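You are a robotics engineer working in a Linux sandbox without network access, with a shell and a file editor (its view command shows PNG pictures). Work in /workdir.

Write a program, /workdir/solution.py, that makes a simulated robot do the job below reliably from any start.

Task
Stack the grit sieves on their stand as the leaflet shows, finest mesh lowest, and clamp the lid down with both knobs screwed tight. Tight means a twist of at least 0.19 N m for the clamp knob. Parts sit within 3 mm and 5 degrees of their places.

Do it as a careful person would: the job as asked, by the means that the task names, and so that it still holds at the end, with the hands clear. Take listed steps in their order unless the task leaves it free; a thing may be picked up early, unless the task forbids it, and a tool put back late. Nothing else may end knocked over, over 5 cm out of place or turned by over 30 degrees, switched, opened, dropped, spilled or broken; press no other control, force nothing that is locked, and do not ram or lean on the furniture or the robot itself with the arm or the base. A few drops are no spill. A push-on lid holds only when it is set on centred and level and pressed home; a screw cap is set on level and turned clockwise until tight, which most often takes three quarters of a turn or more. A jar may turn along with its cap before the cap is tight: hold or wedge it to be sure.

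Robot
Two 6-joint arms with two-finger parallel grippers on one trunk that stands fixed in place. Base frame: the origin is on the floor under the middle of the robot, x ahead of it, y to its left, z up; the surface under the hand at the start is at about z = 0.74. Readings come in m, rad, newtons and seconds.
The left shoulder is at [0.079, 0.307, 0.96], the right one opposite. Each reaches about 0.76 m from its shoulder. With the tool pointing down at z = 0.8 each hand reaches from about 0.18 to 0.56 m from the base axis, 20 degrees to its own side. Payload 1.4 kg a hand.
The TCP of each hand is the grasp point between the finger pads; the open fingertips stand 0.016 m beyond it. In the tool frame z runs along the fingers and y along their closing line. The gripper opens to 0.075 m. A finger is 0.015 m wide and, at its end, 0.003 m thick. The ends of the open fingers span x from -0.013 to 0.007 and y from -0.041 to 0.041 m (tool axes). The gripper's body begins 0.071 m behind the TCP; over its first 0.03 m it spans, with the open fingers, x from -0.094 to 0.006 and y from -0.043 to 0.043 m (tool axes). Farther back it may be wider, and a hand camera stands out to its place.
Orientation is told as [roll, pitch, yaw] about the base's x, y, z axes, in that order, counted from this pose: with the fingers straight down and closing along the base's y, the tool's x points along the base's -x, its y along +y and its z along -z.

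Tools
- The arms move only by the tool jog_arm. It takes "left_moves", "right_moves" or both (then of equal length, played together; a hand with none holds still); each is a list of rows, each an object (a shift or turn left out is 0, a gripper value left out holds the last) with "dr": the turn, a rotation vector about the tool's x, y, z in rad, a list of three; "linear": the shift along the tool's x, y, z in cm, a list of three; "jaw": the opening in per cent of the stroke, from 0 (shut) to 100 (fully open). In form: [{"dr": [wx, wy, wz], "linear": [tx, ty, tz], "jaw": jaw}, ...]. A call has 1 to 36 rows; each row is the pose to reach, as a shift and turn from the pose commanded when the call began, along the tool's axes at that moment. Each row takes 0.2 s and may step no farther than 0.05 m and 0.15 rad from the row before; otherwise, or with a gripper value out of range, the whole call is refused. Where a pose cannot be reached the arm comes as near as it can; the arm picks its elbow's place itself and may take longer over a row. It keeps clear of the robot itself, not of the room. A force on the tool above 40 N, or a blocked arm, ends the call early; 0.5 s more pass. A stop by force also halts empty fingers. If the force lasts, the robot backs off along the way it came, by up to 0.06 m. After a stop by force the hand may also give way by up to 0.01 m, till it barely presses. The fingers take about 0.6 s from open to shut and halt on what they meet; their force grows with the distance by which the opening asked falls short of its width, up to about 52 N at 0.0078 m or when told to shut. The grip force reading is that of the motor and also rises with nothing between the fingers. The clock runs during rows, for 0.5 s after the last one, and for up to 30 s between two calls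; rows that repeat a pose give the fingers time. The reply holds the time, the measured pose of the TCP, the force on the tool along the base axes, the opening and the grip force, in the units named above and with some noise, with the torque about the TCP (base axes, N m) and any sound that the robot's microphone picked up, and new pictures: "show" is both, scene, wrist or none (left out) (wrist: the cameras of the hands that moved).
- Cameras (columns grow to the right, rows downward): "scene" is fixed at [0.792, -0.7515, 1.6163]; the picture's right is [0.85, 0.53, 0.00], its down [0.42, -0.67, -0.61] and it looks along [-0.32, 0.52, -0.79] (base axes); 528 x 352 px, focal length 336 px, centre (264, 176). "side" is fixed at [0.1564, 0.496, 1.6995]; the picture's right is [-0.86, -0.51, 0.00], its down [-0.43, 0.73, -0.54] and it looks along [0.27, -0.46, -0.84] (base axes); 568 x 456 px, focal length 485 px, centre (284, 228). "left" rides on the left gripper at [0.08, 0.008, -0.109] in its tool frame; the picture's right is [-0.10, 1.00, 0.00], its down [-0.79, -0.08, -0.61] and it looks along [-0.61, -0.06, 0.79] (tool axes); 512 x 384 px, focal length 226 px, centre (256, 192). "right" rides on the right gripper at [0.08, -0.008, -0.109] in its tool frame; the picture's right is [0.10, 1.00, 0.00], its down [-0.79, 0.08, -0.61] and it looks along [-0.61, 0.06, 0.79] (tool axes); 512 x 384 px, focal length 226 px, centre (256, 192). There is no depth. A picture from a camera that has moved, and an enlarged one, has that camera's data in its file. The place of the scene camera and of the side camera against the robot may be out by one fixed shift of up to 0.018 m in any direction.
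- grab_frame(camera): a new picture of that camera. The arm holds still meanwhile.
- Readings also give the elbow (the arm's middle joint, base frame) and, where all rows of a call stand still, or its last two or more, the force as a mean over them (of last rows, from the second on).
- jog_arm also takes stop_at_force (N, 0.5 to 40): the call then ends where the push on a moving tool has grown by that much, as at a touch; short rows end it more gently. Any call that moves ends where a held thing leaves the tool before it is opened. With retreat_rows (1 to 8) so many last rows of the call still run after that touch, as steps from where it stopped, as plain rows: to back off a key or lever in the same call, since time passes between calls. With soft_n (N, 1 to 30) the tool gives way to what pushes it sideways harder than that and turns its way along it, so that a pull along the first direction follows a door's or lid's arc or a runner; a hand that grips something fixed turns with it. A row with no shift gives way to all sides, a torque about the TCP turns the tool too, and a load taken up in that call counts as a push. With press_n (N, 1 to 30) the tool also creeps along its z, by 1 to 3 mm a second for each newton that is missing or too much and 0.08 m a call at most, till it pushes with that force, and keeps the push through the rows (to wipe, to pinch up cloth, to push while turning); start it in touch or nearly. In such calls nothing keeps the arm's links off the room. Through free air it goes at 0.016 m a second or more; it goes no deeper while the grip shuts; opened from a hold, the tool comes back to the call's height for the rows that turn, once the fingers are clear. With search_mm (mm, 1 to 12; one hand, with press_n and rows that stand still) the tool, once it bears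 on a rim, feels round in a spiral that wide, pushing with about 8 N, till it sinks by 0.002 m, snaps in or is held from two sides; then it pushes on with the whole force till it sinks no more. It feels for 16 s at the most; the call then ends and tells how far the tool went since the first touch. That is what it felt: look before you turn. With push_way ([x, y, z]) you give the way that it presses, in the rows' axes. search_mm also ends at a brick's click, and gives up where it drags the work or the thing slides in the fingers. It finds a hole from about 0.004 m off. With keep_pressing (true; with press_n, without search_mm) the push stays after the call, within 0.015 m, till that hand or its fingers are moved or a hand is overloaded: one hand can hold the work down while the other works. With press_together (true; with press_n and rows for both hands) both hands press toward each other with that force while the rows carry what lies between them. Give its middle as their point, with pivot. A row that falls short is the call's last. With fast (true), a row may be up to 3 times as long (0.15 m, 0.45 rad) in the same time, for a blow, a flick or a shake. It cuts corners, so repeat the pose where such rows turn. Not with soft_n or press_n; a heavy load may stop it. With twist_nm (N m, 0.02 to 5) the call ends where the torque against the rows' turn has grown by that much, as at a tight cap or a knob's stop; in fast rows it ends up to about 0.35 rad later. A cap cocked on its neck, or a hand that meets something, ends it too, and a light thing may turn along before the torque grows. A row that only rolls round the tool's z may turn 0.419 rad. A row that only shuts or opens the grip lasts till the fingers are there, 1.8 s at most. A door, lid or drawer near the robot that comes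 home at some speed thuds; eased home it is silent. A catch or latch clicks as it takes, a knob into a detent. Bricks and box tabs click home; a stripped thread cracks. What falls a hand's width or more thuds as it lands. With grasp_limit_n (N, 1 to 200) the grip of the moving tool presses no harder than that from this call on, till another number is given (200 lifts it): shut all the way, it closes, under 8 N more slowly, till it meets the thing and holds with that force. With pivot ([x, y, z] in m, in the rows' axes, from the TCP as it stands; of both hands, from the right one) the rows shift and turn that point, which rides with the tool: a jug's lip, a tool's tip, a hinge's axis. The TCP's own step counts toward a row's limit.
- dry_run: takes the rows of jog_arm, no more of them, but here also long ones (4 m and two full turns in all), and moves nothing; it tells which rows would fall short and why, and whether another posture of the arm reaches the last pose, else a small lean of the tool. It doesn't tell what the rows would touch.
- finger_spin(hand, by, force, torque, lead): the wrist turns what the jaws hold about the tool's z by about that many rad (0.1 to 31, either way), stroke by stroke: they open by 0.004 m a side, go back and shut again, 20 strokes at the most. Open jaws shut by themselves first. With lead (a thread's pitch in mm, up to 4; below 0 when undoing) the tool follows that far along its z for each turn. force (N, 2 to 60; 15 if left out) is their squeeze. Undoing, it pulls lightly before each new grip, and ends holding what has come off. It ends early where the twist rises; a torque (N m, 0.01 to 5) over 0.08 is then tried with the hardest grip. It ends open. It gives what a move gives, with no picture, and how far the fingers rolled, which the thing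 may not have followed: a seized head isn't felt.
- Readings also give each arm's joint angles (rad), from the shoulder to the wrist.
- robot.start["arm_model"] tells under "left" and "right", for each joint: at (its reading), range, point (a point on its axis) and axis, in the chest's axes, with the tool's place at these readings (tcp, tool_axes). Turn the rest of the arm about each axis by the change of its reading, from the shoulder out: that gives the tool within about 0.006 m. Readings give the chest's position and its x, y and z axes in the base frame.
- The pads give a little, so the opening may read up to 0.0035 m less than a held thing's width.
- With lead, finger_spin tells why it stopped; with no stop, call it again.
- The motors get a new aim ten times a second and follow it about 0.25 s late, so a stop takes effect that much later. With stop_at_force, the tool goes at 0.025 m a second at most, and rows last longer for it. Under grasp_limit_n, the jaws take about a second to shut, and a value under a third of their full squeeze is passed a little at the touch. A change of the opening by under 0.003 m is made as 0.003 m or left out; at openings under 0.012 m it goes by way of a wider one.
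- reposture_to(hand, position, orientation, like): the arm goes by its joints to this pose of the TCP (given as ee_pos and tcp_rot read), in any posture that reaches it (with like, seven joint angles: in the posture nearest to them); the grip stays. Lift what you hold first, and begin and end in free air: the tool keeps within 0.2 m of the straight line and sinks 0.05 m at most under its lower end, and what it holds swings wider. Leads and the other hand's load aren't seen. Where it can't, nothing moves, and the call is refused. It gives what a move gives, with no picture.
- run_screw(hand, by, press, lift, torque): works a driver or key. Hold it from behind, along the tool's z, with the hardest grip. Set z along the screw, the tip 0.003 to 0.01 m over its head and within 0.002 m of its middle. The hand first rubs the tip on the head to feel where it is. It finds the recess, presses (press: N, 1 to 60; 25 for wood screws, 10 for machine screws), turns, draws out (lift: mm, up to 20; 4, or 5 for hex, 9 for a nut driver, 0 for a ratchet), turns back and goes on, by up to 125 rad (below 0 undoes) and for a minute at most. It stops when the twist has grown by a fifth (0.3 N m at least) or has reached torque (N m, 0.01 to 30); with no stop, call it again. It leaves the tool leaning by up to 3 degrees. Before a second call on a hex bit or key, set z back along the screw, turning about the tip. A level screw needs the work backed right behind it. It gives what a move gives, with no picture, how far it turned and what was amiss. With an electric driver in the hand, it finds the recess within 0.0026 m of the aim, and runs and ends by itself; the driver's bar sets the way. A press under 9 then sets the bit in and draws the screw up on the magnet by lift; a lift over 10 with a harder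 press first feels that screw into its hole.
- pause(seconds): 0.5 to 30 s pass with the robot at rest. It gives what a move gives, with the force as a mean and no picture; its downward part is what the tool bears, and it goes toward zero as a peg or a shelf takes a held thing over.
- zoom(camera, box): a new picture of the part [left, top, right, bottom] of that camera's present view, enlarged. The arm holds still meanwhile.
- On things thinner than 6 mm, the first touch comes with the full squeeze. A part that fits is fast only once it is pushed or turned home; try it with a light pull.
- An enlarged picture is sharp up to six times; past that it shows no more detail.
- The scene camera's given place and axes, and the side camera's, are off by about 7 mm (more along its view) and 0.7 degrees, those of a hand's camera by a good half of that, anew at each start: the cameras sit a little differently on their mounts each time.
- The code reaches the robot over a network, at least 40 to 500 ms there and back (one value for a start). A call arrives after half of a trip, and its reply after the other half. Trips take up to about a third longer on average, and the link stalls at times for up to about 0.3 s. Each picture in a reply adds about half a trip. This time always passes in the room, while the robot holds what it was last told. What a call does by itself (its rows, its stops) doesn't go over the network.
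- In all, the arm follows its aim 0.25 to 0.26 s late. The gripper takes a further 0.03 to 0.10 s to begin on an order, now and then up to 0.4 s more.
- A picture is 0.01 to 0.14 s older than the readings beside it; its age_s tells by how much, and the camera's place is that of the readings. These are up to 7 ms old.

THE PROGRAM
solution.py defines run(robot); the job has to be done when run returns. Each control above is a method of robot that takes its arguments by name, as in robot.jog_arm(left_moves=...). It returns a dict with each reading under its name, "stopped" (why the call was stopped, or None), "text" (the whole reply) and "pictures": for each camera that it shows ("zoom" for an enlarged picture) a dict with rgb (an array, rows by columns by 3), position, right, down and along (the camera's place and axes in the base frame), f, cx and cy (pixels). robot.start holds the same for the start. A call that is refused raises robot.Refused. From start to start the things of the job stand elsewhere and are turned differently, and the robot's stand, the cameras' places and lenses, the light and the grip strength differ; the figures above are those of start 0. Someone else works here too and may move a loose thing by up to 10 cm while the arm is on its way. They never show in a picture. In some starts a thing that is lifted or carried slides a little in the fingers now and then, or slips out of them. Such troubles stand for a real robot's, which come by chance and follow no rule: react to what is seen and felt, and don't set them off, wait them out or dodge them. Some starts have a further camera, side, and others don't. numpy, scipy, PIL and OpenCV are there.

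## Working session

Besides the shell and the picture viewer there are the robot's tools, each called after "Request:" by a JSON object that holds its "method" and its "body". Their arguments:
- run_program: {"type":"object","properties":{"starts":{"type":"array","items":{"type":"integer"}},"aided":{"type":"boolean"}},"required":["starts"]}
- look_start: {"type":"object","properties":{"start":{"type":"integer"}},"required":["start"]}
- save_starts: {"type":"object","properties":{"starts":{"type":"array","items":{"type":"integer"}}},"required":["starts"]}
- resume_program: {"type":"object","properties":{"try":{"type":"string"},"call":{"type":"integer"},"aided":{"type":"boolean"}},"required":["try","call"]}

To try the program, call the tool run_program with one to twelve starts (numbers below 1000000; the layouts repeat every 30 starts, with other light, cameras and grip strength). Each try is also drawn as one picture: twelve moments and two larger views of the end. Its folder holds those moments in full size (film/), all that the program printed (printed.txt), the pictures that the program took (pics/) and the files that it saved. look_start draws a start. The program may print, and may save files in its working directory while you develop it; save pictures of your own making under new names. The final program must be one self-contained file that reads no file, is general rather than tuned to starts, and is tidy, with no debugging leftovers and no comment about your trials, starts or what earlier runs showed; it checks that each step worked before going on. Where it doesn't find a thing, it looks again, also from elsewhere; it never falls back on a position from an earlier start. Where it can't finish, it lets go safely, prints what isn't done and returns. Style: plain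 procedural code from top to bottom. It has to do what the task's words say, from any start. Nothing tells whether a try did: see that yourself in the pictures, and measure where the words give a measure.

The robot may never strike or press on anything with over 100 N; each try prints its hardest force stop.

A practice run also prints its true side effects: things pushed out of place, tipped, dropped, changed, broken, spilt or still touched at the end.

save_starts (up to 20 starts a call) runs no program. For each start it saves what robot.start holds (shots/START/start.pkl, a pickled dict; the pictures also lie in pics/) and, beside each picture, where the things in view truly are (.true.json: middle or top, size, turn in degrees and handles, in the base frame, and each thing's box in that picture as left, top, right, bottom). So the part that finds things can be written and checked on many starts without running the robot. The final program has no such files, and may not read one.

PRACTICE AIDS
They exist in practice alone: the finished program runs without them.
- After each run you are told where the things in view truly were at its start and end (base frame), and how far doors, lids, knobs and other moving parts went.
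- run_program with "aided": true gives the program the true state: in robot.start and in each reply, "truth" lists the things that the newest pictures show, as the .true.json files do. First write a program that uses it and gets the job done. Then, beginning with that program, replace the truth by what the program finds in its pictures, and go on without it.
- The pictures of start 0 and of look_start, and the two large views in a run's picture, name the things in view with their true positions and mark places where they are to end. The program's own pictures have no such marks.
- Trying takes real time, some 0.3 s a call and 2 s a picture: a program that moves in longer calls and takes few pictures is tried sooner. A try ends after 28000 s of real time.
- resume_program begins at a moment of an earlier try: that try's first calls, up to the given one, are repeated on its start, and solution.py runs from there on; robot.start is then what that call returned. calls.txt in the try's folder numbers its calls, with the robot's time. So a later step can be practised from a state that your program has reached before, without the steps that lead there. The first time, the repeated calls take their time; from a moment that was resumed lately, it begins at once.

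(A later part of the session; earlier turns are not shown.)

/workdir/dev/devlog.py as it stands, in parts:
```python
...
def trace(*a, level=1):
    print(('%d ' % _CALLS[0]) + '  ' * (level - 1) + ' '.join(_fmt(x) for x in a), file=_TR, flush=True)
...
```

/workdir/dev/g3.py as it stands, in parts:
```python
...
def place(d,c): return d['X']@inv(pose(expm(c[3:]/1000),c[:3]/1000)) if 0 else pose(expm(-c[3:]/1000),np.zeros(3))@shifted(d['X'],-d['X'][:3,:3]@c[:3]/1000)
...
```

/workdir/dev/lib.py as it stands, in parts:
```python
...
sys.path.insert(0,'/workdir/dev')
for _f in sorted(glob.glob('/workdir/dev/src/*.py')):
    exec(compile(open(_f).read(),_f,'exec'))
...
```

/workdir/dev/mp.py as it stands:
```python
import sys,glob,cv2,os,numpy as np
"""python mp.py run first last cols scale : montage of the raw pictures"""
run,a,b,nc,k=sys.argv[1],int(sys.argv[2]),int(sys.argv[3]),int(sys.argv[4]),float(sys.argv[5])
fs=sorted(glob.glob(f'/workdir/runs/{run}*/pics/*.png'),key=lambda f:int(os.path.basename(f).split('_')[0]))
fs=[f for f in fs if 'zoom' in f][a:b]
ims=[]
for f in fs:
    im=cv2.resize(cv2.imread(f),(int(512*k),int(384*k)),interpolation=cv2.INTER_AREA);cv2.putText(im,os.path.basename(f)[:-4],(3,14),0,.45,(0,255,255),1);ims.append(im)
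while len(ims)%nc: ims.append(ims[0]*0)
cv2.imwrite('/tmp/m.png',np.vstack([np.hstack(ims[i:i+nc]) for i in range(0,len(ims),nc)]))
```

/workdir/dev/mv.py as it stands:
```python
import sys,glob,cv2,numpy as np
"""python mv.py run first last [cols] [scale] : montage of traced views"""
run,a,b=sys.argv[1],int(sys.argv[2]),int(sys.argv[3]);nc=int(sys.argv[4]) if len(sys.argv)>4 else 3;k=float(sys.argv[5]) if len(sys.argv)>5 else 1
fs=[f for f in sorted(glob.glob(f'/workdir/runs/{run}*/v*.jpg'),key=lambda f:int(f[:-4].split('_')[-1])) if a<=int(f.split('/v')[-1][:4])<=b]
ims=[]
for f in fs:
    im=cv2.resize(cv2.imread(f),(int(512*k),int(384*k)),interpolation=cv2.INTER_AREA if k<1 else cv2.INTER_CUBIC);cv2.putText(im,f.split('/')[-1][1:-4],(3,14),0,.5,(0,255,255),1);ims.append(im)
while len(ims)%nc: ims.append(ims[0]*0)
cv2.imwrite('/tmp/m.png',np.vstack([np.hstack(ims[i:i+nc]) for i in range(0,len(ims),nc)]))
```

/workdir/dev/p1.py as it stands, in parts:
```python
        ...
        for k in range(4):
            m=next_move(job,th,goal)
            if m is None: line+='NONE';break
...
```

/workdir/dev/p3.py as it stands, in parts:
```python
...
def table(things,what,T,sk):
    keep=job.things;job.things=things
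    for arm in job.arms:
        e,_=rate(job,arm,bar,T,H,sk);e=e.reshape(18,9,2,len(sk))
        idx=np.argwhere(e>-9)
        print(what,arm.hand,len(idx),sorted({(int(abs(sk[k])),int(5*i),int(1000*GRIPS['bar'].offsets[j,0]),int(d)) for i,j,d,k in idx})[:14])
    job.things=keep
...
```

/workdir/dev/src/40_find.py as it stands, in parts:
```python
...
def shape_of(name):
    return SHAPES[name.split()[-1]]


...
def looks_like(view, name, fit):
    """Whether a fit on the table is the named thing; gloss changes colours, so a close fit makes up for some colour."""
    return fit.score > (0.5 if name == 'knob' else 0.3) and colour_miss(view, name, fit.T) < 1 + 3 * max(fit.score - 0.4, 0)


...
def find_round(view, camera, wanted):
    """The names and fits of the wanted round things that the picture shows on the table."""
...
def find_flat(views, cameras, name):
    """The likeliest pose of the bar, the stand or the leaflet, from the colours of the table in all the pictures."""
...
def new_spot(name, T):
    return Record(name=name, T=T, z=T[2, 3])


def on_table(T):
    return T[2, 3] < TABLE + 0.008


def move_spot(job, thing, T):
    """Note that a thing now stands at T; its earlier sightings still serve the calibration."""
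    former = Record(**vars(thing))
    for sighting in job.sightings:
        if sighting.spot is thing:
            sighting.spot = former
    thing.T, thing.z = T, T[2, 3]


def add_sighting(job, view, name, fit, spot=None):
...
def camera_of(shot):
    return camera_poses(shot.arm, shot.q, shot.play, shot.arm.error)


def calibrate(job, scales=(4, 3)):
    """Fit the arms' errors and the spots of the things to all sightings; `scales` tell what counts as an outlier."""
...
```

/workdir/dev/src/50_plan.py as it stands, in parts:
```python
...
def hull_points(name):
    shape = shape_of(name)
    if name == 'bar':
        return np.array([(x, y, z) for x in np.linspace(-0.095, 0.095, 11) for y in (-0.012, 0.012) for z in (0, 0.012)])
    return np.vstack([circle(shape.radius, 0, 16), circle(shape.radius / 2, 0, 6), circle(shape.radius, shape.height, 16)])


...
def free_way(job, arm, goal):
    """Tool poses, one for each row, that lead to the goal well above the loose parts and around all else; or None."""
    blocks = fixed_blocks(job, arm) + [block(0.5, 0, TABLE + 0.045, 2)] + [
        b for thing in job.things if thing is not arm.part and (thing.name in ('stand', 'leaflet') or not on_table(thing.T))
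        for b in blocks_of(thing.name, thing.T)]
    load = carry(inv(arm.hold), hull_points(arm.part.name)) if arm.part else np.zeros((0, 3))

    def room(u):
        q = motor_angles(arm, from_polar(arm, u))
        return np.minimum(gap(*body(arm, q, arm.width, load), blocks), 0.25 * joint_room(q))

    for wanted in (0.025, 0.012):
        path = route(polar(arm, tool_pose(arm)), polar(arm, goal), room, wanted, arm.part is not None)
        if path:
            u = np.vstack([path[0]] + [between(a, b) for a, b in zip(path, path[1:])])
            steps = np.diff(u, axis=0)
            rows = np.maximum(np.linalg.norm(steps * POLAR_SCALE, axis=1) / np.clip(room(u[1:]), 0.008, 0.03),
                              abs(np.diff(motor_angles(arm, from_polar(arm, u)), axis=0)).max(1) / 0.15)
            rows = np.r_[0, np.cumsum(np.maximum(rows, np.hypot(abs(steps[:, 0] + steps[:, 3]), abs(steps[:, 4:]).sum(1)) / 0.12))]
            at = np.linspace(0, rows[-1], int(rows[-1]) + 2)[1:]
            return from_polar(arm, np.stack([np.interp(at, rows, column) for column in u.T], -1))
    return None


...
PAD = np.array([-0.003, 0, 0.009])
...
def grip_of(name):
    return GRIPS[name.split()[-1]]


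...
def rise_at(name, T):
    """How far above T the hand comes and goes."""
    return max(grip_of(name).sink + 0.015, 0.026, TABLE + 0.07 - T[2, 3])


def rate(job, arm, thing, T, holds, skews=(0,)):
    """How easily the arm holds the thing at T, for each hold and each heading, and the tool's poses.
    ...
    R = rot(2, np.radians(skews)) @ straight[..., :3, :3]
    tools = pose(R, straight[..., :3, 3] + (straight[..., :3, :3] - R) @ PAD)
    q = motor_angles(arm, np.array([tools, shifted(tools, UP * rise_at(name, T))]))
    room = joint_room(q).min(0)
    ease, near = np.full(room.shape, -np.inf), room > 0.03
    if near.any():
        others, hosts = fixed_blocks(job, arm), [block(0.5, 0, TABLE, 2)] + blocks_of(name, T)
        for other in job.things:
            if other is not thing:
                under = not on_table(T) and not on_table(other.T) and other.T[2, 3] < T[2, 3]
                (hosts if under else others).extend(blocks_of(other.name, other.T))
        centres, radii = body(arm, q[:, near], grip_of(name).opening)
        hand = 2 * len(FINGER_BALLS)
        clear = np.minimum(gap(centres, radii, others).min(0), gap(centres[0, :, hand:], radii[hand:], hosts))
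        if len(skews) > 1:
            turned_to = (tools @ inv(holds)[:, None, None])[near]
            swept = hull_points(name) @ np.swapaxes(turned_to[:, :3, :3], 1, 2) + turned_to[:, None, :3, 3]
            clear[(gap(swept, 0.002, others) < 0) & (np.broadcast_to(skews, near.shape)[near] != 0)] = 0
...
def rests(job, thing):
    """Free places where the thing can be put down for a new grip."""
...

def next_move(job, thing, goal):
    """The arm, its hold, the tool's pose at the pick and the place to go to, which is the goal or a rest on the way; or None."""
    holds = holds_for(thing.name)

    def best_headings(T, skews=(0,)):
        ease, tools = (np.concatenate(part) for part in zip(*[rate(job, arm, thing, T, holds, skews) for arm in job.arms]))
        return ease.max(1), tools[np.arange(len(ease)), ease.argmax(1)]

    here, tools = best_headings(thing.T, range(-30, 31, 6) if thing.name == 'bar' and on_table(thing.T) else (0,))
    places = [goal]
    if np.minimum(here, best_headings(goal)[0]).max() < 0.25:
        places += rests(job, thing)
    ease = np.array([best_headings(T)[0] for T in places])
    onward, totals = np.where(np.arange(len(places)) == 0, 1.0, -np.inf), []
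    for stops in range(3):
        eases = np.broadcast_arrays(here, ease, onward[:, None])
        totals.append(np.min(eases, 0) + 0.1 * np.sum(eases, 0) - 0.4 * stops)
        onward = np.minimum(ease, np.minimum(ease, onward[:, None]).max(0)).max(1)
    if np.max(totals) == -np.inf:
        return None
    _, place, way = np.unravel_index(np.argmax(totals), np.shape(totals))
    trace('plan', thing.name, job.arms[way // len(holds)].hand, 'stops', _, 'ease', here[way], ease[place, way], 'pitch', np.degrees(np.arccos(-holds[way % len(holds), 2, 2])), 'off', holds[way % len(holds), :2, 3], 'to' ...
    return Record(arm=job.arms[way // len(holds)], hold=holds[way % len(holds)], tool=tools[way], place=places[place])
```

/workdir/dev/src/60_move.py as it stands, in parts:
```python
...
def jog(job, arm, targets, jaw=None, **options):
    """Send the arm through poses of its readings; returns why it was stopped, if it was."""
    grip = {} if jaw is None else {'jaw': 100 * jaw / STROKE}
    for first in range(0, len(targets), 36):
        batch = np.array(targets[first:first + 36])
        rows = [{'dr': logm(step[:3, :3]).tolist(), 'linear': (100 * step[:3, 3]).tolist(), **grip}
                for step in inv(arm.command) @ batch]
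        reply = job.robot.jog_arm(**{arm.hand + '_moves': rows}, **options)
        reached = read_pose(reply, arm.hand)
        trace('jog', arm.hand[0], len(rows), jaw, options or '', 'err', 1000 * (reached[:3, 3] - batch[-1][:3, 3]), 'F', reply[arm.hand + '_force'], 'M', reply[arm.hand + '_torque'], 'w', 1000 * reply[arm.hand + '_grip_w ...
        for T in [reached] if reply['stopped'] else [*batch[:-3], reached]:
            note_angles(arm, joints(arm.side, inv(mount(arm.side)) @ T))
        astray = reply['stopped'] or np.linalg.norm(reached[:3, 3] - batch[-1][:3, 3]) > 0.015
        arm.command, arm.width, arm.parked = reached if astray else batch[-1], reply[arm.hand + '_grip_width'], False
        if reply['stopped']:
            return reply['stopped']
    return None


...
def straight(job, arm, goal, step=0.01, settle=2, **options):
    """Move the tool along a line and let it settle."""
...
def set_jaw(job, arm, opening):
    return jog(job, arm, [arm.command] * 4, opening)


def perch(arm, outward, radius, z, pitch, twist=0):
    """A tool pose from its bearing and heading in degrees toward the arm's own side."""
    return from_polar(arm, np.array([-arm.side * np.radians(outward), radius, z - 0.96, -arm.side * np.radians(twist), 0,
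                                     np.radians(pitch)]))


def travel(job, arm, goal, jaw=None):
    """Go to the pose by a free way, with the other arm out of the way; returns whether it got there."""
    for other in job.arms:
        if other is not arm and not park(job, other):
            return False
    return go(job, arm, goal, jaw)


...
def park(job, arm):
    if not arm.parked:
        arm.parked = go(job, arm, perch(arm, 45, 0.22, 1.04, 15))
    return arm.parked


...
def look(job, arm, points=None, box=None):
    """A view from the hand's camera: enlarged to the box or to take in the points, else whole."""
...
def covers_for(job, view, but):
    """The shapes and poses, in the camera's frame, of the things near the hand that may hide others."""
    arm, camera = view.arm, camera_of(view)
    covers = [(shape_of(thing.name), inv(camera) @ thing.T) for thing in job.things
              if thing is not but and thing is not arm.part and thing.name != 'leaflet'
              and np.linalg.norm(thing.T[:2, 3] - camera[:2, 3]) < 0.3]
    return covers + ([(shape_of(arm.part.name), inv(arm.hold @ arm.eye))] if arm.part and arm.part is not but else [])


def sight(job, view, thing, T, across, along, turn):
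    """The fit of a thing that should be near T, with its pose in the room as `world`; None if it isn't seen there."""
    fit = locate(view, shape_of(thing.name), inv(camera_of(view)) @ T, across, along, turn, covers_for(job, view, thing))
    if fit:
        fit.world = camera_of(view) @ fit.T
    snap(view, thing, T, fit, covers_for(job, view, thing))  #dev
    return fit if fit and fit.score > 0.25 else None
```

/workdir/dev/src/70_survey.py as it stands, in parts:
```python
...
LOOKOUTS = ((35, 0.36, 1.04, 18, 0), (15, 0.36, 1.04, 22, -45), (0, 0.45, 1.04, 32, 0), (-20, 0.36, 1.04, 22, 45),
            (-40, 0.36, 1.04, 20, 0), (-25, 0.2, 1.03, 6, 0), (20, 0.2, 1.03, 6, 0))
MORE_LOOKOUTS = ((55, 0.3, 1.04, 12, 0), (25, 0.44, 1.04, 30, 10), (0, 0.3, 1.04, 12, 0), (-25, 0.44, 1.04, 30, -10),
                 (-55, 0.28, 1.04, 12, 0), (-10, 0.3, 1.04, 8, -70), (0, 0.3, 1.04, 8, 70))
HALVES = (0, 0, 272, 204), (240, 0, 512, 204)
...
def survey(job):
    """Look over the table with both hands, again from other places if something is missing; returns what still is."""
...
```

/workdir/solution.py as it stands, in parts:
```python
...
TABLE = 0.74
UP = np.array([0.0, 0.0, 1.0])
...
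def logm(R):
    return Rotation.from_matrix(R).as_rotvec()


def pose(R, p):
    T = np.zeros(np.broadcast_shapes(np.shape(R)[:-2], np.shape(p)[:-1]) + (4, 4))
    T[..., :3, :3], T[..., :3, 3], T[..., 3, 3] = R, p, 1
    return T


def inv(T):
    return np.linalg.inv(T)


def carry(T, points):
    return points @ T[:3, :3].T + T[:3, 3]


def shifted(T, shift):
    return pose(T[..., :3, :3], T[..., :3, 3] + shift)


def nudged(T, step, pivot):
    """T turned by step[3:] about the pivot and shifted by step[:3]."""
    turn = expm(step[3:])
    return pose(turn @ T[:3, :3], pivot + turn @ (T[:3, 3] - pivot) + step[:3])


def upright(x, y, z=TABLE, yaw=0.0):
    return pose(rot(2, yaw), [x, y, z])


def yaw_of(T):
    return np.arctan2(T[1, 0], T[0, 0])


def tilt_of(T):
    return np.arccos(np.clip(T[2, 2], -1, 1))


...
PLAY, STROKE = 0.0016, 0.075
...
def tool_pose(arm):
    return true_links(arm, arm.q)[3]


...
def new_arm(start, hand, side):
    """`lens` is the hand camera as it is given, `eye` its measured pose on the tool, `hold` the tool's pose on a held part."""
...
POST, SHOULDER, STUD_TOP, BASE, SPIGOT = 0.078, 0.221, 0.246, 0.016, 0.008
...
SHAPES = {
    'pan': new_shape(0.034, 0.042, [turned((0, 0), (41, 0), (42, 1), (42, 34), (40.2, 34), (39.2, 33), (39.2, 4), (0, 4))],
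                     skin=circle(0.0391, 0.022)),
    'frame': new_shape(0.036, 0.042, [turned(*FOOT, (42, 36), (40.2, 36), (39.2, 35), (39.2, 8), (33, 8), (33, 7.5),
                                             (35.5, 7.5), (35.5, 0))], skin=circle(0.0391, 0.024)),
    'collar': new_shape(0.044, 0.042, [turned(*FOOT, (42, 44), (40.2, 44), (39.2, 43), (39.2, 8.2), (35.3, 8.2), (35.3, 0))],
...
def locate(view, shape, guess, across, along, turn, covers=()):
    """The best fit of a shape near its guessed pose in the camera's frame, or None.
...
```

View /tmp/m.png

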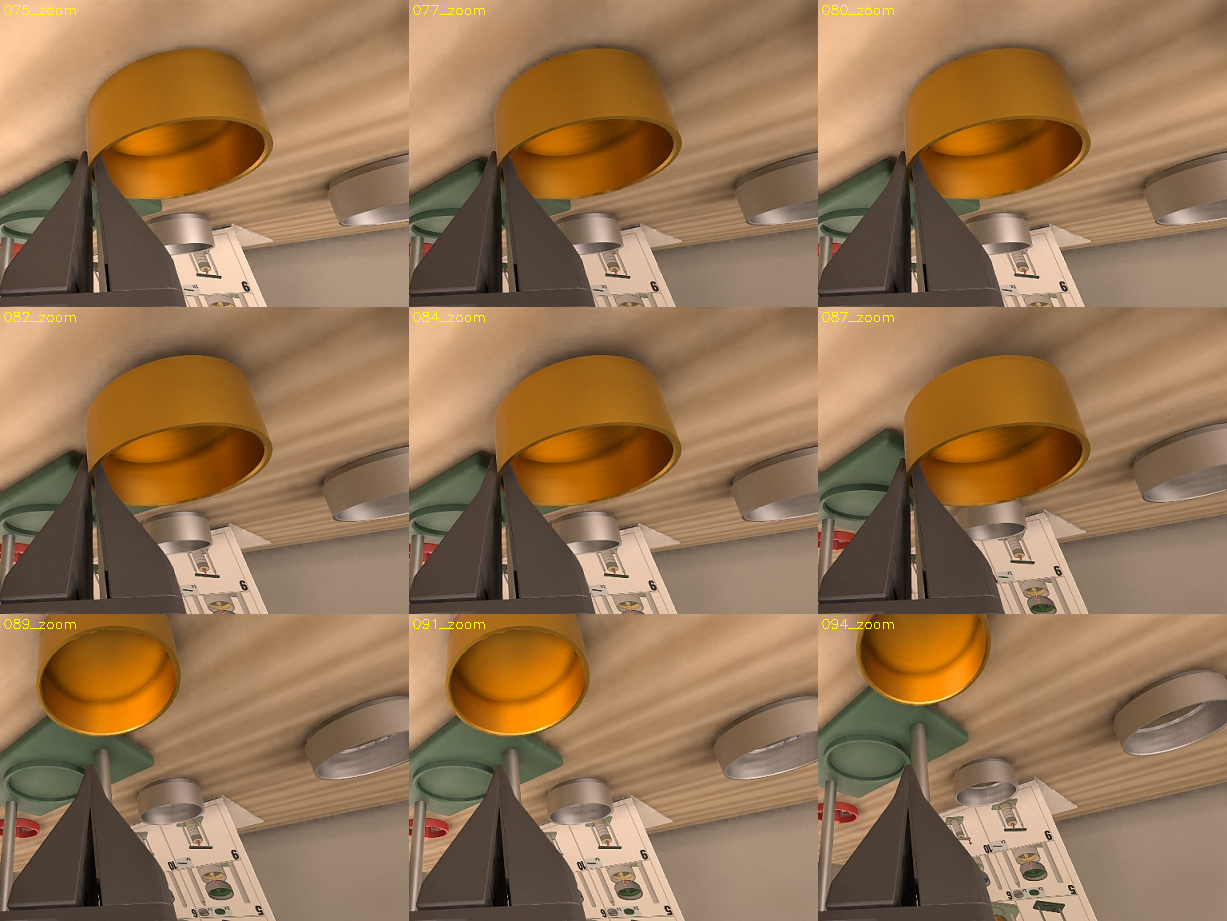

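```bash
cd /workdir/dev
python - <<'EOF'
p='src/40_find.py';s=open(p).read()
s=s.replace("return Record(name=name, T=T, z=T[2, 3])","return Record(name=name, T=T, z=T[2, 3], lost=False, seated=name in ('stand', 'leaflet'))")
s=s.replace("    thing.T, thing.z = T, T[2, 3]\n","    thing.T, thing.z, thing.lost = T, T[2, 3], False\n")
open(p,'w').write(s)
p='src/50_plan.py';s=open(p).read()
s=s.replace("def next_move(job, thing, goal):","def next_move(job, thing, goal, attempt):")
s=s.replace("""    places = [goal]
""","""    here -= np.random.default_rng(attempt).random(len(here)) * 0.1 * max(attempt - 2, 0)
    places = [goal]
""")
s=s.replace("b for thing in job.things if thing is not arm.part and (thing.name in ('stand', 'leaflet') or not on_table(thing.T))","b for thing in job.things if thing is not arm.part and not thing.lost and (thing.seated or not on_table(thing.T))")
s=s.replace("            if other is not thing:\n","            if other is not thing and not other.lost:\n")
open(p,'w').write(s)
p='src/60_move.py';s=open(p).read()
s=s.replace("""        if reply['stopped']:
            return reply['stopped']
""","""        if arm.part and arm.width < 0.4 * grip_of(arm.part.name).width:
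            trace('DROPPED', arm.part.name, tool_pose(arm)[:3, 3])  #dev
            move_spot(job, arm.part, upright(*(tool_pose(arm) @ inv(arm.hold))[:2, 3]))
            arm.part.lost, arm.part = True, None
            return 'the part has left the fingers'
        if reply['stopped']:
            return reply['stopped']
""")
s=s.replace("if thing is not but and thing is not arm.part and thing.name != 'leaflet'","if thing is not but and thing is not arm.part and thing.name != 'leaflet' and not thing.lost")
open(p,'w').write(s)
p='src/70_survey.py';s=open(p).read()
s+='''

def scan(job, view):
    """Bring the map up to date with the loose parts that a wide view shows."""
    camera = camera_of(view)
    unseen = [thing for thing in job.things if not thing.seated and thing is not view.arm.part and on_table(thing.T)]
    names = sorted({thing.name for thing in unseen})
    found = find_round(view, camera, [name for name in names if name != 'bar'])
    T = find_flat([view], [camera], 'bar') if 'bar' in names else None
    fit = T is not None and locate(view, SHAPES['bar'], inv(camera) @ T, 0.004, 0.004, 0.04)
    if fit and fit.score > 0.5 and fit.share > 0.6:
        found.append(('bar', fit))

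    def distance(thing, fit):
        return np.linalg.norm((camera @ fit.T - thing.T)[:2, 3])

    for moved in (False, True):
        for name, fit in found:
            T, doubt = camera @ fit.T, 0.003 + 0.025 * np.linalg.norm(fit.T[:3, 3])
            there = [t for t in job.things if not t.lost and t is not view.arm.part and distance(t, fit) < 2 * doubt]
            if not moved:
                owners = [t for t in unseen if t.name == name and not t.lost and distance(t, fit) < doubt
                          and (name != 'bar' or abs(np.sin(yaw_of(T) - yaw_of(t.T))) < 0.05)]
            else:
                owners = [t for t in unseen if t.name == name and (t.lost or distance(t, fit) < 0.12)
                          and all(other is t for other in there) and abs(T[2, 3] - TABLE) < 0.6 * doubt]
            if owners:
                thing = min(owners, key=lambda t: (not t.lost, distance(t, fit)))
                unseen = [t for t in unseen if t is not thing]
                if moved:
                    trace('MOVED', name, thing.T[:2, 3], T[:3, 3], 'score', fit.score)  #dev
                    move_spot(job, thing, upright(*T[:2, 3], TABLE, yaw_of(T)))
                add_sighting(job, view, name, Record(**{**vars(fit), 'T': inv(camera) @ facing(thing, T, thing.T[:3, 0])}), thing)
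    calibrate(job)


def search(job, thing, arm):
    """Look for a lost part, first from where the arm is, then from the lookouts nearest to where it was last."""
    last = thing.T[:3, 3].copy()

    def remoteness(entry):
        camera = perch(*entry) @ entry[0].eye
        return np.linalg.norm(carry(inv(camera), last) - [0, -0.1, 0.33])

    scan(job, look(job, arm))
    for entry in sorted([(arm, *lookout) for arm in job.arms for lookout in LOOKOUTS + MORE_LOOKOUTS], key=remoteness):
        if not thing.lost:
            break
        if travel(job, entry[0], perch(*entry), STROKE):
            for box in HALVES:
                scan(job, look(job, entry[0], box=box))
    return not thing.lost
'''
open(p,'w').write(s)
p='src/40_find.py';s=open(p).read()
s=s.replace('''def move_spot(''','''def facing(thing, T, heading):
    """The pose T with its x axis toward the heading: a round thing may be turned freely, the bar end for end."""
    if shape_of(thing.name).round:
        y = np.cross(T[:3, 2], heading)
        y /= np.linalg.norm(y)
        return pose(np.array([np.cross(y, T[:3, 2]), y, T[:3, 2]]).T, T[:3, 3])
    return T if T[:3, 0] @ heading > 0 else T @ upright(0, 0, 0, np.pi)


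def move_spot(''')
open(p,'w').write(s)
EOF
cat > src/80_handle.py <<'EOF'


# ---------------------------------------------------------------- taking and setting down

def outline_of(thing, T):
    return carry(T, hull_points(thing.name))


def held_pose(arm):
    return tool_pose(arm) @ inv(arm.hold)


def check_hold(job, view):
    """Measure how the part sits in the fingers, searching more widely if it has slid; returns whether it was seen."""
    arm = view.arm
    tool, T = tool_pose(arm), held_pose(arm)
    fits = [sight(job, view, arm.part, T, 0.002, 0.002, 0.03)]
    if not fits[0] or fits[0].score < 0.85 * arm.hold_score:
        fits += [sight(job, view, arm.part, nudged(T, np.r_[0, 0, 0, turn * tool[:3, 1]], carry(tool, PAD)), 0.005, 0.005, 0.08)
                 for turn in (0, -0.15, 0.15, -0.3, 0.3)]
    fit = max(filter(None, fits), key=lambda fit: fit.score, default=None)
    if fit:
        arm.hold, arm.hold_score = inv(facing(arm.part, fit.world, np.cross(tool[:3, 1], UP))) @ tool, fit.score
    return fit is not None


def back_off(job, arm, rise):
    straight(job, arm, shifted(tool_pose(arm), UP * rise), settle=1)


def take(job, thing, move):
    """Pick the thing up as planned; returns whether it is in the hand."""
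    arm, grip, name = move.arm, grip_of(thing.name), thing.name
    planned, rise, hover = thing.T, rise_at(name, thing.T), shape_of(name).height - grip.tip + 0.01
    if not travel(job, arm, shifted(move.tool, UP * rise), grip.opening):
        return False
    if on_table(planned):
        before = [other.T for other in job.things]
        scan(job, look(job, arm))
        if any(np.linalg.norm((other.T - T)[:3, 3]) > 0.008 for other, T in zip(job.things, before)):
            return False
    for height in (hover, 0):
        view = look(job, arm, outline_of(thing, thing.T))
        fit = sight(job, view, thing, thing.T, 0.003, 0.003, 0.02)
        if not fit or on_table(planned) and not looks_like(view, name, fit):
            back_off(job, arm, rise - hover if not height else 0)
            thing.lost = True
            return False
        if on_table(planned):
            add_sighting(job, view, name, fit, thing)
            calibrate(job)
        seen = camera_of(view) @ fit.T
        tool = nudged(move.tool, np.r_[(seen - planned)[:3, 3], 0, 0, logm(seen[:3, :3] @ planned[:3, :3].T)[2]], planned[:3, 3])
        if height:
            straight(job, arm, shifted(tool, UP * height))
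    blocked_way = straight(job, arm, shifted(tool, UP * hover), settle=0) or straight(job, arm, tool, stop_at_force=12)
    if not blocked_way:
        set_jaw(job, arm, 0)
    trace('width', 1000 * arm.width)  #dev
    if blocked_way or not 0.4 * grip.width < arm.width < grip.width + 0.004:
        set_jaw(job, arm, grip.opening)
        back_off(job, arm, rise)
        return False
    arm.part, arm.hold, arm.hold_score = thing, move.hold, fit.score
    straight(job, arm, shifted(tool, UP * rise))
    if arm.part:
        check_hold(job, look(job, arm, outline_of(thing, held_pose(arm))))
    return arm.part is not None


def line_up(job, arm, aim, host):
    """Bring the held part just above its seat by what the camera shows; returns the seat's pose, or None."""
    thing, seat = arm.part, inv(host.T) @ aim
    clear = grip_of(thing.name).sink + 0.005
    for _ in range(7):
        view = look(job, arm, np.vstack([outline_of(thing, held_pose(arm)), outline_of(thing, aim)]))
        fit = check_hold(job, view) and sight(job, view, host, host.T, 0.002, 0.003, 0.01)
        if not fit:
            return None
        aim = upright(*(fit.world @ seat)[:3, 3], yaw_of(fit.world @ seat))
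        miss = (held_pose(arm) - aim)[:3, 3]
        trace('miss', np.round(1000 * miss, 1), 'tilt', np.degrees(tilt_of(held_pose(arm))), 'yaw', np.degrees(yaw_of(inv(aim) @ held_pose(arm))))  #dev
        if miss[2] < clear + 0.003 and np.hypot(*miss[:2]) < 0.0007:
            break
        if straight(job, arm, shifted(aim, UP * clear) @ arm.hold, step=0.006, settle=3):
            return None
    return aim


def put(job, arm, place, host=None):
    """Set the held part down at the place, lined up with its host if it has one; returns whether it was let go there."""
    thing, grip, rise = arm.part, grip_of(arm.part.name), rise_at(arm.part.name, place)
    ease, tools = rate(job, arm, thing, place, arm.hold[None])
    if ease.max() == -np.inf or not travel(job, arm, shifted(tools[0, ease.argmax()], UP * rise)):
        return False
    aim = tools[0, ease.argmax()] @ inv(arm.hold)
    if host:
        aim = line_up(job, arm, aim, host)
    elif check_hold(job, look(job, arm, outline_of(thing, held_pose(arm)))):
        straight(job, arm, shifted(aim, UP * 0.012) @ arm.hold, settle=0, stop_at_force=12)
    if aim is not None and arm.part:
        straight(job, arm, shifted(aim, -UP * 0.001) @ arm.hold, step=0.004, stop_at_force=10)
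        trace('down', np.round(1000 * (held_pose(arm) - aim)[:3, 3], 1))  #dev
    if aim is None or not arm.part or held_pose(arm)[2, 3] > aim[2, 3] + 0.003:
        back_off(job, arm, place[2, 3] + rise - held_pose(arm)[2, 3])
        return False
    arm.part = None
    set_jaw(job, arm, grip.opening)
    move_spot(job, thing, upright(*aim[:2, 3], place[2, 3], yaw_of(aim)))
    back_off(job, arm, rise)
    view = look(job, arm, outline_of(thing, aim))
    fit = sight(job, view, thing, aim, 0.003, 0.003, 0.04)
    if not fit:
        thing.lost = True
    elif np.linalg.norm((fit.world - aim)[:3, 3]) > 0.003 or tilt_of(fit.world) > 0.06:
        trace('NOT SEATED')  #dev
        move_spot(job, thing, fit.world)
    else:
        thing.seated = host is not None
        add_sighting(job, view, thing.name, fit, thing)
        calibrate(job)
    return True


def put_aside(job, arm):
    """Set the held part down at a free place on the table nearby; returns whether the hand is empty."""
    thing = arm.part
    places = [T for T in rests(job, thing) if on_table(T)]
    places.sort(key=lambda T: np.linalg.norm((T - held_pose(arm))[:2, 3]))
    for T in [T for T in places if rate(job, arm, thing, T, arm.hold[None])[0].max() > 0][:5]:
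        if arm.part:
            put(job, arm, T)
    return arm.part is None


def bring(job, thing, host, x, z):
    """Seat the thing on its host, at x along the stand and z above the table; returns whether it sits there."""
    arm = job.arms[0]
    for attempt in range(12):
        checkpoint(job)  #dev
        if thing.seated or thing.lost and not search(job, thing, arm):
            break
        goal = upright(*carry(host.T, np.array([x, 0, 0]))[:2], TABLE + z, yaw_of(host.T))
        move = next_move(job, thing, goal, attempt)
        if move is None:
            break
        arm = move.arm
        if take(job, thing, move):
            for _ in range(3):
                if arm.part:
                    put(job, arm, move.place, host if move.place is goal else None)
            if arm.part and not put_aside(job, arm):
                break
    return thing.seated
EOF
cat > src/95_run.py <<'EOF'


# ---------------------------------------------------------------- the job

# Each step: the part, its place along the stand, and the height of its foot above the table.
STEPS = [('pan', 0, BASE)] + [step for level, colour in enumerate(('red', 'yellow', 'green', 'blue')) for step in (
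    ('frame', 0, 0.042 + 0.028 * level), (colour + ' insert', 0, 0.05 + 0.028 * level))] + [
    ('collar', 0, 0.154), ('lid', 0, 0.19), ('bar', 0, 0.22), ('knob', -POST, 0.232), ('knob', POST, 0.232)]


def assemble(job):
    """Do the steps in order; returns what could not be done, or None."""
    missing = not job.things and survey(job)
    if missing:
        return 'could not find: ' + ', '.join(missing)
    for name, x, z in STEPS[len(job.stack):STOP]:
        thing = min((t for t in job.things if t.name == name and not t.seated),
                    key=lambda t: np.linalg.norm((t.T - job.stand.T)[:2, 3]))
        rings = [t for t in job.stack if 'insert' not in t.name]
        if not bring(job, thing, job.stand if name in ('pan', 'bar', 'knob') else rings[-1], x, z):
            return 'could not seat the ' + name
        job.stack.append(thing)
    return None


def run(robot):
    job = Record(robot=robot, arms=[new_arm(robot.start, 'left', -1.0), new_arm(robot.start, 'right', 1.0)],
                 things=[], stack=[], sightings=[], sides=[])
    job = restored(job)  #dev
    trouble = assemble(job)
    checkpoint(job)  #dev
    for arm in job.arms:
        park(job, arm)
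    print('Not done: ' + trouble if trouble else 'The sieves are stacked and clamped.')
EOF
cat >> devlog.py <<'EOF'
def checkpoint(job):
    robot, job.robot = job.robot, None
    pickle.dump(job, open('job%04d.pkl' % _CALLS[0], 'wb')); job.robot = robot
def restored(job):
    if 'RESUME' not in globals(): return job
    import base64, zlib
    old = pickle.loads(zlib.decompress(base64.b64decode(RESUME))); old.robot = job.robot; _CALLS[0] = RESUME_AT
    return old
EOF
cat > build.py <<'EOF'
import glob,sys,base64,zlib
"""python build.py [final | extra.py | STOP=n | RUN:CALL (resume from that checkpoint) ...]"""
text=''.join(open(f).read() for f in sorted(glob.glob('/workdir/dev/src/*.py')))
if sys.argv[1:]==['final']:
    text=''.join(l for l in text.splitlines(True) if not l.rstrip().endswith('#dev')).replace(':STOP]',':]')
else:
    text+='\nSTOP=None\n'
    for a in sys.argv[1:]:
        if '=' in a: text+=a+'\n'
        elif ':' in a:
            run,call=a.split(':');f,=glob.glob(f'/workdir/runs/{run}*/job{int(call):04d}.pkl')
            text+=f'RESUME_AT={int(call)}\nRESUME={base64.b64encode(zlib.compress(open(f,"rb").read())).decode()!r}\n'
        else: text+='\n\n'+open(a).read()
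    text+=open('/workdir/dev/devlog.py').read()
compile(text,'solution.py','exec')
open('/workdir/solution.py','w').write(text)
print(text.count('\n'),'lines')
EOF
sed -i 's/m=next_move(job,th,goal)/m=next_move(job,th,goal,0)/' p1.py; python build.py STOP=12
```

```text
1389 lines
```

Request:
{"method": "run_program", "body": {"starts": [0], "aided": true}}

```text
start 0: the program ran to its end; ended at 907 s after 483 calls; force stops 0; side effects: sieve bar is still touched; picture: runs/011_start0/film.png
truly, at the start (base frame, m): sieve stand middle [0.46, -0.093, 0.863], turned -88.0 degrees; catch pan middle [0.406, 0.072, 0.757], turned -90.0 degrees; sieve frame middle [0.612, -0.028, 0.758], turned -87.0 degrees; red mesh insert middle [0.544, -0.282, 0.752], turned 84.0 degrees; sieve frame middle [0.613, 0.168, 0.758], turned 44.0 degrees; yellow mesh insert middle [0.353, -0.45, 0.752], turned 171.0 degrees; sieve frame middle [0.602, 0.314, 0.758], turned -63.0 degrees; green mesh insert middle [0.418, -0.265, 0.752], turned -100.0 degrees; sieve frame middle [0.396, 0.216, 0.758], turned 94.0 degrees; blue mesh insert middle [0.485, -0.412, 0.752], turned -91.0 degrees; filling collar middle [0.435, 0.42, 0.762], turned -5.0 degrees; sieve lid middle [0.6, -0.593, 0.755], turned 14.0 degrees; clamp bar middle [0.312, -0.134, 0.746], turned 83.0 degrees; clamp knob middle [0.301, -0.288, 0.747], turned 163.0 degrees; clamp knob middle [0.461, -0.519, 0.747], turned 54.0 degrees; small blue echeveria middle [0.386, 0.771, 0.77], turned -90.0 degrees
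truly, at the end (base frame, m): sieve stand middle [0.46, -0.093, 0.863], turned -88.0 degrees; catch pan middle [0.46, -0.092, 0.773], turned -113.0 degrees; sieve frame middle [0.46, -0.091, 0.8], turned -112.0 degrees; red mesh insert middle [0.459, -0.092, 0.802], turned 80.0 degrees; sieve frame middle [0.46, -0.091, 0.828], turned 0.0 degrees; yellow mesh insert middle [0.46, -0.091, 0.83], turned -156.0 degrees; sieve frame middle [0.461, -0.09, 0.884], turned -122.0 degrees; green mesh insert middle [0.461, -0.09, 0.858], turned -87.0 degrees; sieve frame middle [0.46, -0.09, 0.856], turned 72.0 degrees; blue mesh insert middle [0.46, -0.09, 0.886], turned -59.0 degrees; filling collar middle [0.461, -0.091, 0.916], turned -76.0 degrees; sieve lid middle [0.46, -0.091, 0.945], turned 87.0 degrees; clamp bar middle [0.206, -0.446, 1.036], turned -45.0 degrees; clamp knob middle [0.301, -0.288, 0.747], turned 163.0 degrees; clamp knob middle [0.461, -0.519, 0.747], turned 54.0 degrees
Not done: could not seat the bar
```

```bash
cd /workdir && grep -v '^[0-9]*   \(jog\|see\)' runs/011_start0/trace.txt | cut -c1-130 | tail -n +4 | head -120
```

```text
51 MOVED yellow insert [0.353 -0.45] [0.359 -0.468 0.737] score 0.511
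57 width 2.6
61 miss [-0.9 1.7 50.2] tilt 0.512 yaw -0.57
63 miss [-1.8 1.0 13.1] tilt 0.682 yaw 0.436
65 miss [-2.5 1.7 11.3] tilt 0.79 yaw 0.508
67 miss [-2.1 1.1 10.8] tilt 0.405 yaw 0.147
69 miss [-2.2 1.2 10.9] tilt 0.427 yaw 0.146
71 miss [-2.0 1.0 11.2] tilt 0.414 yaw 0.235
73 miss [-2.0 1.0 11.1] tilt 0.415 yaw 0.168
75 down [-0.7 1.1 0]
78 plan frame right stops 0 ease 0.831 0.85 pitch 40.0 off [-0.008 0.041] to [0.457 -0.09 0.782]
87 width 3.0
91 miss [-6.9 -1.7 25.3] tilt 0.66 yaw -0.374
93 miss [-3.7 -1.5 10.9] tilt 0.738 yaw -0.456
95 miss [-2.6 -1.8 11.6] tilt 0.62 yaw -0.443
97 miss [-2.5 -1.7 11.6] tilt 0.617 yaw -0.374
99 miss [-2.6 -1.7 11.6] tilt 0.623 yaw -0.26
101 miss [-3.2 -0.9 11.6] tilt 0.64 yaw -0.18
103 miss [-2.9 -0.7 11.4] tilt 0.648 yaw -0.211
105 down [-1.1 -0.3 0.3]
108 plan red insert right stops 0 ease 0.962 0.948 pitch 10.0 off [-0.005 0] to [0.459 -0.089 0.79]
116 width 12.9
120 miss [-0.6 1.3 44.8] tilt 0.182 yaw 0.237
122 miss [-0.6 -0.2 32.5] tilt 0.17 yaw 0.0461
123 down [-1.4 -0.2 1.6]
126 NOT SEATED
126 plan red insert right stops 0 ease 0.984 0.966 pitch 0 off [-0.003 0] to [0.459 -0.089 0.79]
133 width 12.9
137 miss [2.5 1.5 43.3] tilt 0.0908 yaw 0.173
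139 miss [-0.9 -0.2 32.1] tilt 0.239 yaw 0.165
141 miss [-0.9 -0.2 31.8] tilt 0.334 yaw 0.166
143 miss [-0.9 -0.2 32.4] tilt 0.312 yaw 0.165
145 miss [-0.9 -0.3 31.9] tilt 0.345 yaw 0.165
147 miss [-0.9 -0.2 32.2] tilt 0.293 yaw 0.166
149 miss [-0.9 -0.2 31.9] tilt 0.327 yaw 0.165
151 down [-0.7 0.3 1.6]
154 plan frame left stops 0 ease 0.893 0.883 pitch 30.0 off [-0.007 -0.041] to [0.459 -0.089 0.81]
163 width 2.6
167 miss [1.6 4.3 24.2] tilt 0.329 yaw 0.242
169 miss [-1.9 0.9 12.1] tilt 0.494 yaw 0.0511
171 miss [-1.9 0.9 12.0] tilt 0.486 yaw 0.0512
173 miss [-1.9 0.9 12.0] tilt 0.476 yaw 0.0512
175 miss [-2.6 1.6 10.4] tilt 0.62 yaw 0.0544
177 miss [-1.3 0.3 13.5] tilt 0.365 yaw 0.0697
179 miss [-1.7 0.7 12.6] tilt 0.415 yaw 0.102
181 down [-1.2 0.7 0.7]
184 plan yellow insert right stops 0 ease 0.98 0.966 pitch 5.0 off [-0.004 0] to [0.455 -0.091 0.818]
193 width 12.9
197 miss [-2.9 0.8 44.0] tilt 0.448 yaw 0.204
199 miss [-0.7 -0.2 32.5] tilt 0.119 yaw 0.0874
201 miss [-1.2 -0.6 31.9] tilt 0.186 yaw 0.0731
203 miss [-0.1 0.2 32.5] tilt 0.0171 yaw 0.106
204 down [-0.5 -0.1 0.8]
207 plan frame left stops 0 ease 0.895 0.89 pitch 30.0 off [-0.007 -0.041] to [0.455 -0.091 0.838]
210 MOVED blue insert [0.486 -0.41] [0.494 -0.431 0.737] score 0.546
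216 width 2.6
219 DROPPED frame [0.351 0.007 0.907]
220 MOVED frame [0.387 0.025] [0.356 0.026 0.741] score 0.448
220 plan frame left stops 0 ease 0.894 0.89 pitch 30.0 off [-0.007 -0.041] to [0.455 -0.091 0.838]
228 width 2.2
232 miss [-0.9 0.5 25.7] tilt 0.512 yaw 0.486
234 miss [-1.3 1.3 12.6] tilt 0.541 yaw 0.188
236 miss [-1.2 1.1 11.6] tilt 0.584 yaw 0.112
238 miss [-1.8 0.5 11.6] tilt 0.614 yaw 0.000543
240 miss [-1.9 0.6 12.3] tilt 0.635 yaw -0.0581
242 miss [-2.2 -0.2 11.9] tilt 0.621 yaw -0.101
244 miss [-2.4 -0.1 11.9] tilt 0.648 yaw -0.0368
246 down [-0.8 0.1 -0.1]
249 plan green insert right stops 0 ease 0.965 0.955 pitch 10.0 off [-0.005 0] to [0.453 -0.092 0.846]
258 width 12.9
262 miss [-3.5 -2.0 42.8] tilt 0.615 yaw 0.0395
264 miss [-1.7 -1.8 28.7] tilt 0.421 yaw 0.0525
266 miss [-1.3 -1.6 29.4] tilt 0.369 yaw 0.0868
268 miss [-1.3 -1.5 29.5] tilt 0.376 yaw 0.0867
270 miss [-1.3 -1.5 29.5] tilt 0.351 yaw 0.0859
272 miss [-1.3 -1.5 29.5] tilt 0.362 yaw 0.0858
274 miss [-0.7 -1.3 30.1] tilt 0.256 yaw 0.0899
276 down [-1.2 -0.7 1.0]
279 plan frame left stops 0 ease 0.893 0.883 pitch 30.0 off [-0.007 -0.041] to [0.453 -0.092 0.866]
288 width 2.6
292 miss [2.4 3.7 25.4] tilt 0.384 yaw 0.617
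294 miss [2.6 3.5 12.3] tilt 0.596 yaw 0.434
296 miss [1.8 2.6 12.2] tilt 0.569 yaw 0.306
298 miss [1.8 2.6 12.2] tilt 0.578 yaw 0.308
300 miss [0.1 2.8 9.3] tilt 0.828 yaw 0.262
302 miss [0.1 2.8 9.3] tilt 0.84 yaw 0.262
304 miss [0.1 2.9 9.3] tilt 0.831 yaw 0.261
306 down [1.5 1.5 -0.6]
309 NOT SEATED
309 plan frame left stops 0 ease 0.883 0.883 pitch 30.0 off [-0.007 -0.041] to [0.453 -0.092 0.866]
316 width 3.0
320 miss [-2.8 -1.4 22.7] tilt 0.443 yaw 0.641
322 miss [0.7 3.8 9.5] tilt 0.898 yaw 0.399
324 miss [1.4 3.1 10.5] tilt 0.724 yaw 0.282
326 miss [1.4 2.8 10.6] tilt 0.71 yaw 0.196
328 miss [0.8 2.2 10.6] tilt 0.736 yaw 0.135
330 miss [0.1 1.7 10.6] tilt 0.717 yaw 0.0966
332 miss [0.1 1.7 10.5] tilt 0.714 yaw 0.0965
334 down [0.9 0.4 -0.8]
337 plan blue insert right stops 0 ease 0.963 0.954 pitch 10.0 off [-0.005 0] to [0.458 -0.088 0.874]
346 width 12.9
350 miss [-0.7 -1.7 43.4] tilt 0.15 yaw 0.239
352 miss [-0.4 0.5 33.2] tilt 0.361 yaw 0.279
353 down [-0.5 0.4 0.8]
356 plan collar left stops 0 ease 0.875 0.878 pitch 35.0 off [-0.008 -0.041] to [0.458 -0.088 0.894]
365 width 2.2
369 miss [2.8 1.9 24.8] tilt 0.265 yaw 0.749
371 miss [2.4 2.2 10.4] tilt 0.485 yaw 0.267
373 miss [1.0 1.2 9.9] tilt 0.504 yaw 0.122
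375 miss [1.0 1.2 9.9] tilt 0.509 yaw 0.122
377 miss [1.0 1.2 9.9] tilt 0.503 yaw 0.122
379 miss [1.0 1.2 9.9] tilt 0.494 yaw 0.122
381 miss [1.0 1.2 9.9] tilt 0.483 yaw 0.122
383 down [1.5 0.8 -0.6]
386 NOT SEATED
386 plan collar right stops 0 ease 0.924 0.927 pitch 15.0 off [-0.005 0.041] to [0.458 -0.088 0.894]
394 width 2.6
398 miss [-1.5 -1.2 26.5] tilt 0.242 yaw 0.0362
400 miss [-0 -0.4 13.2] tilt 0.245 yaw -0.0501
401 down [-0.3 -0.7 0.4]
```

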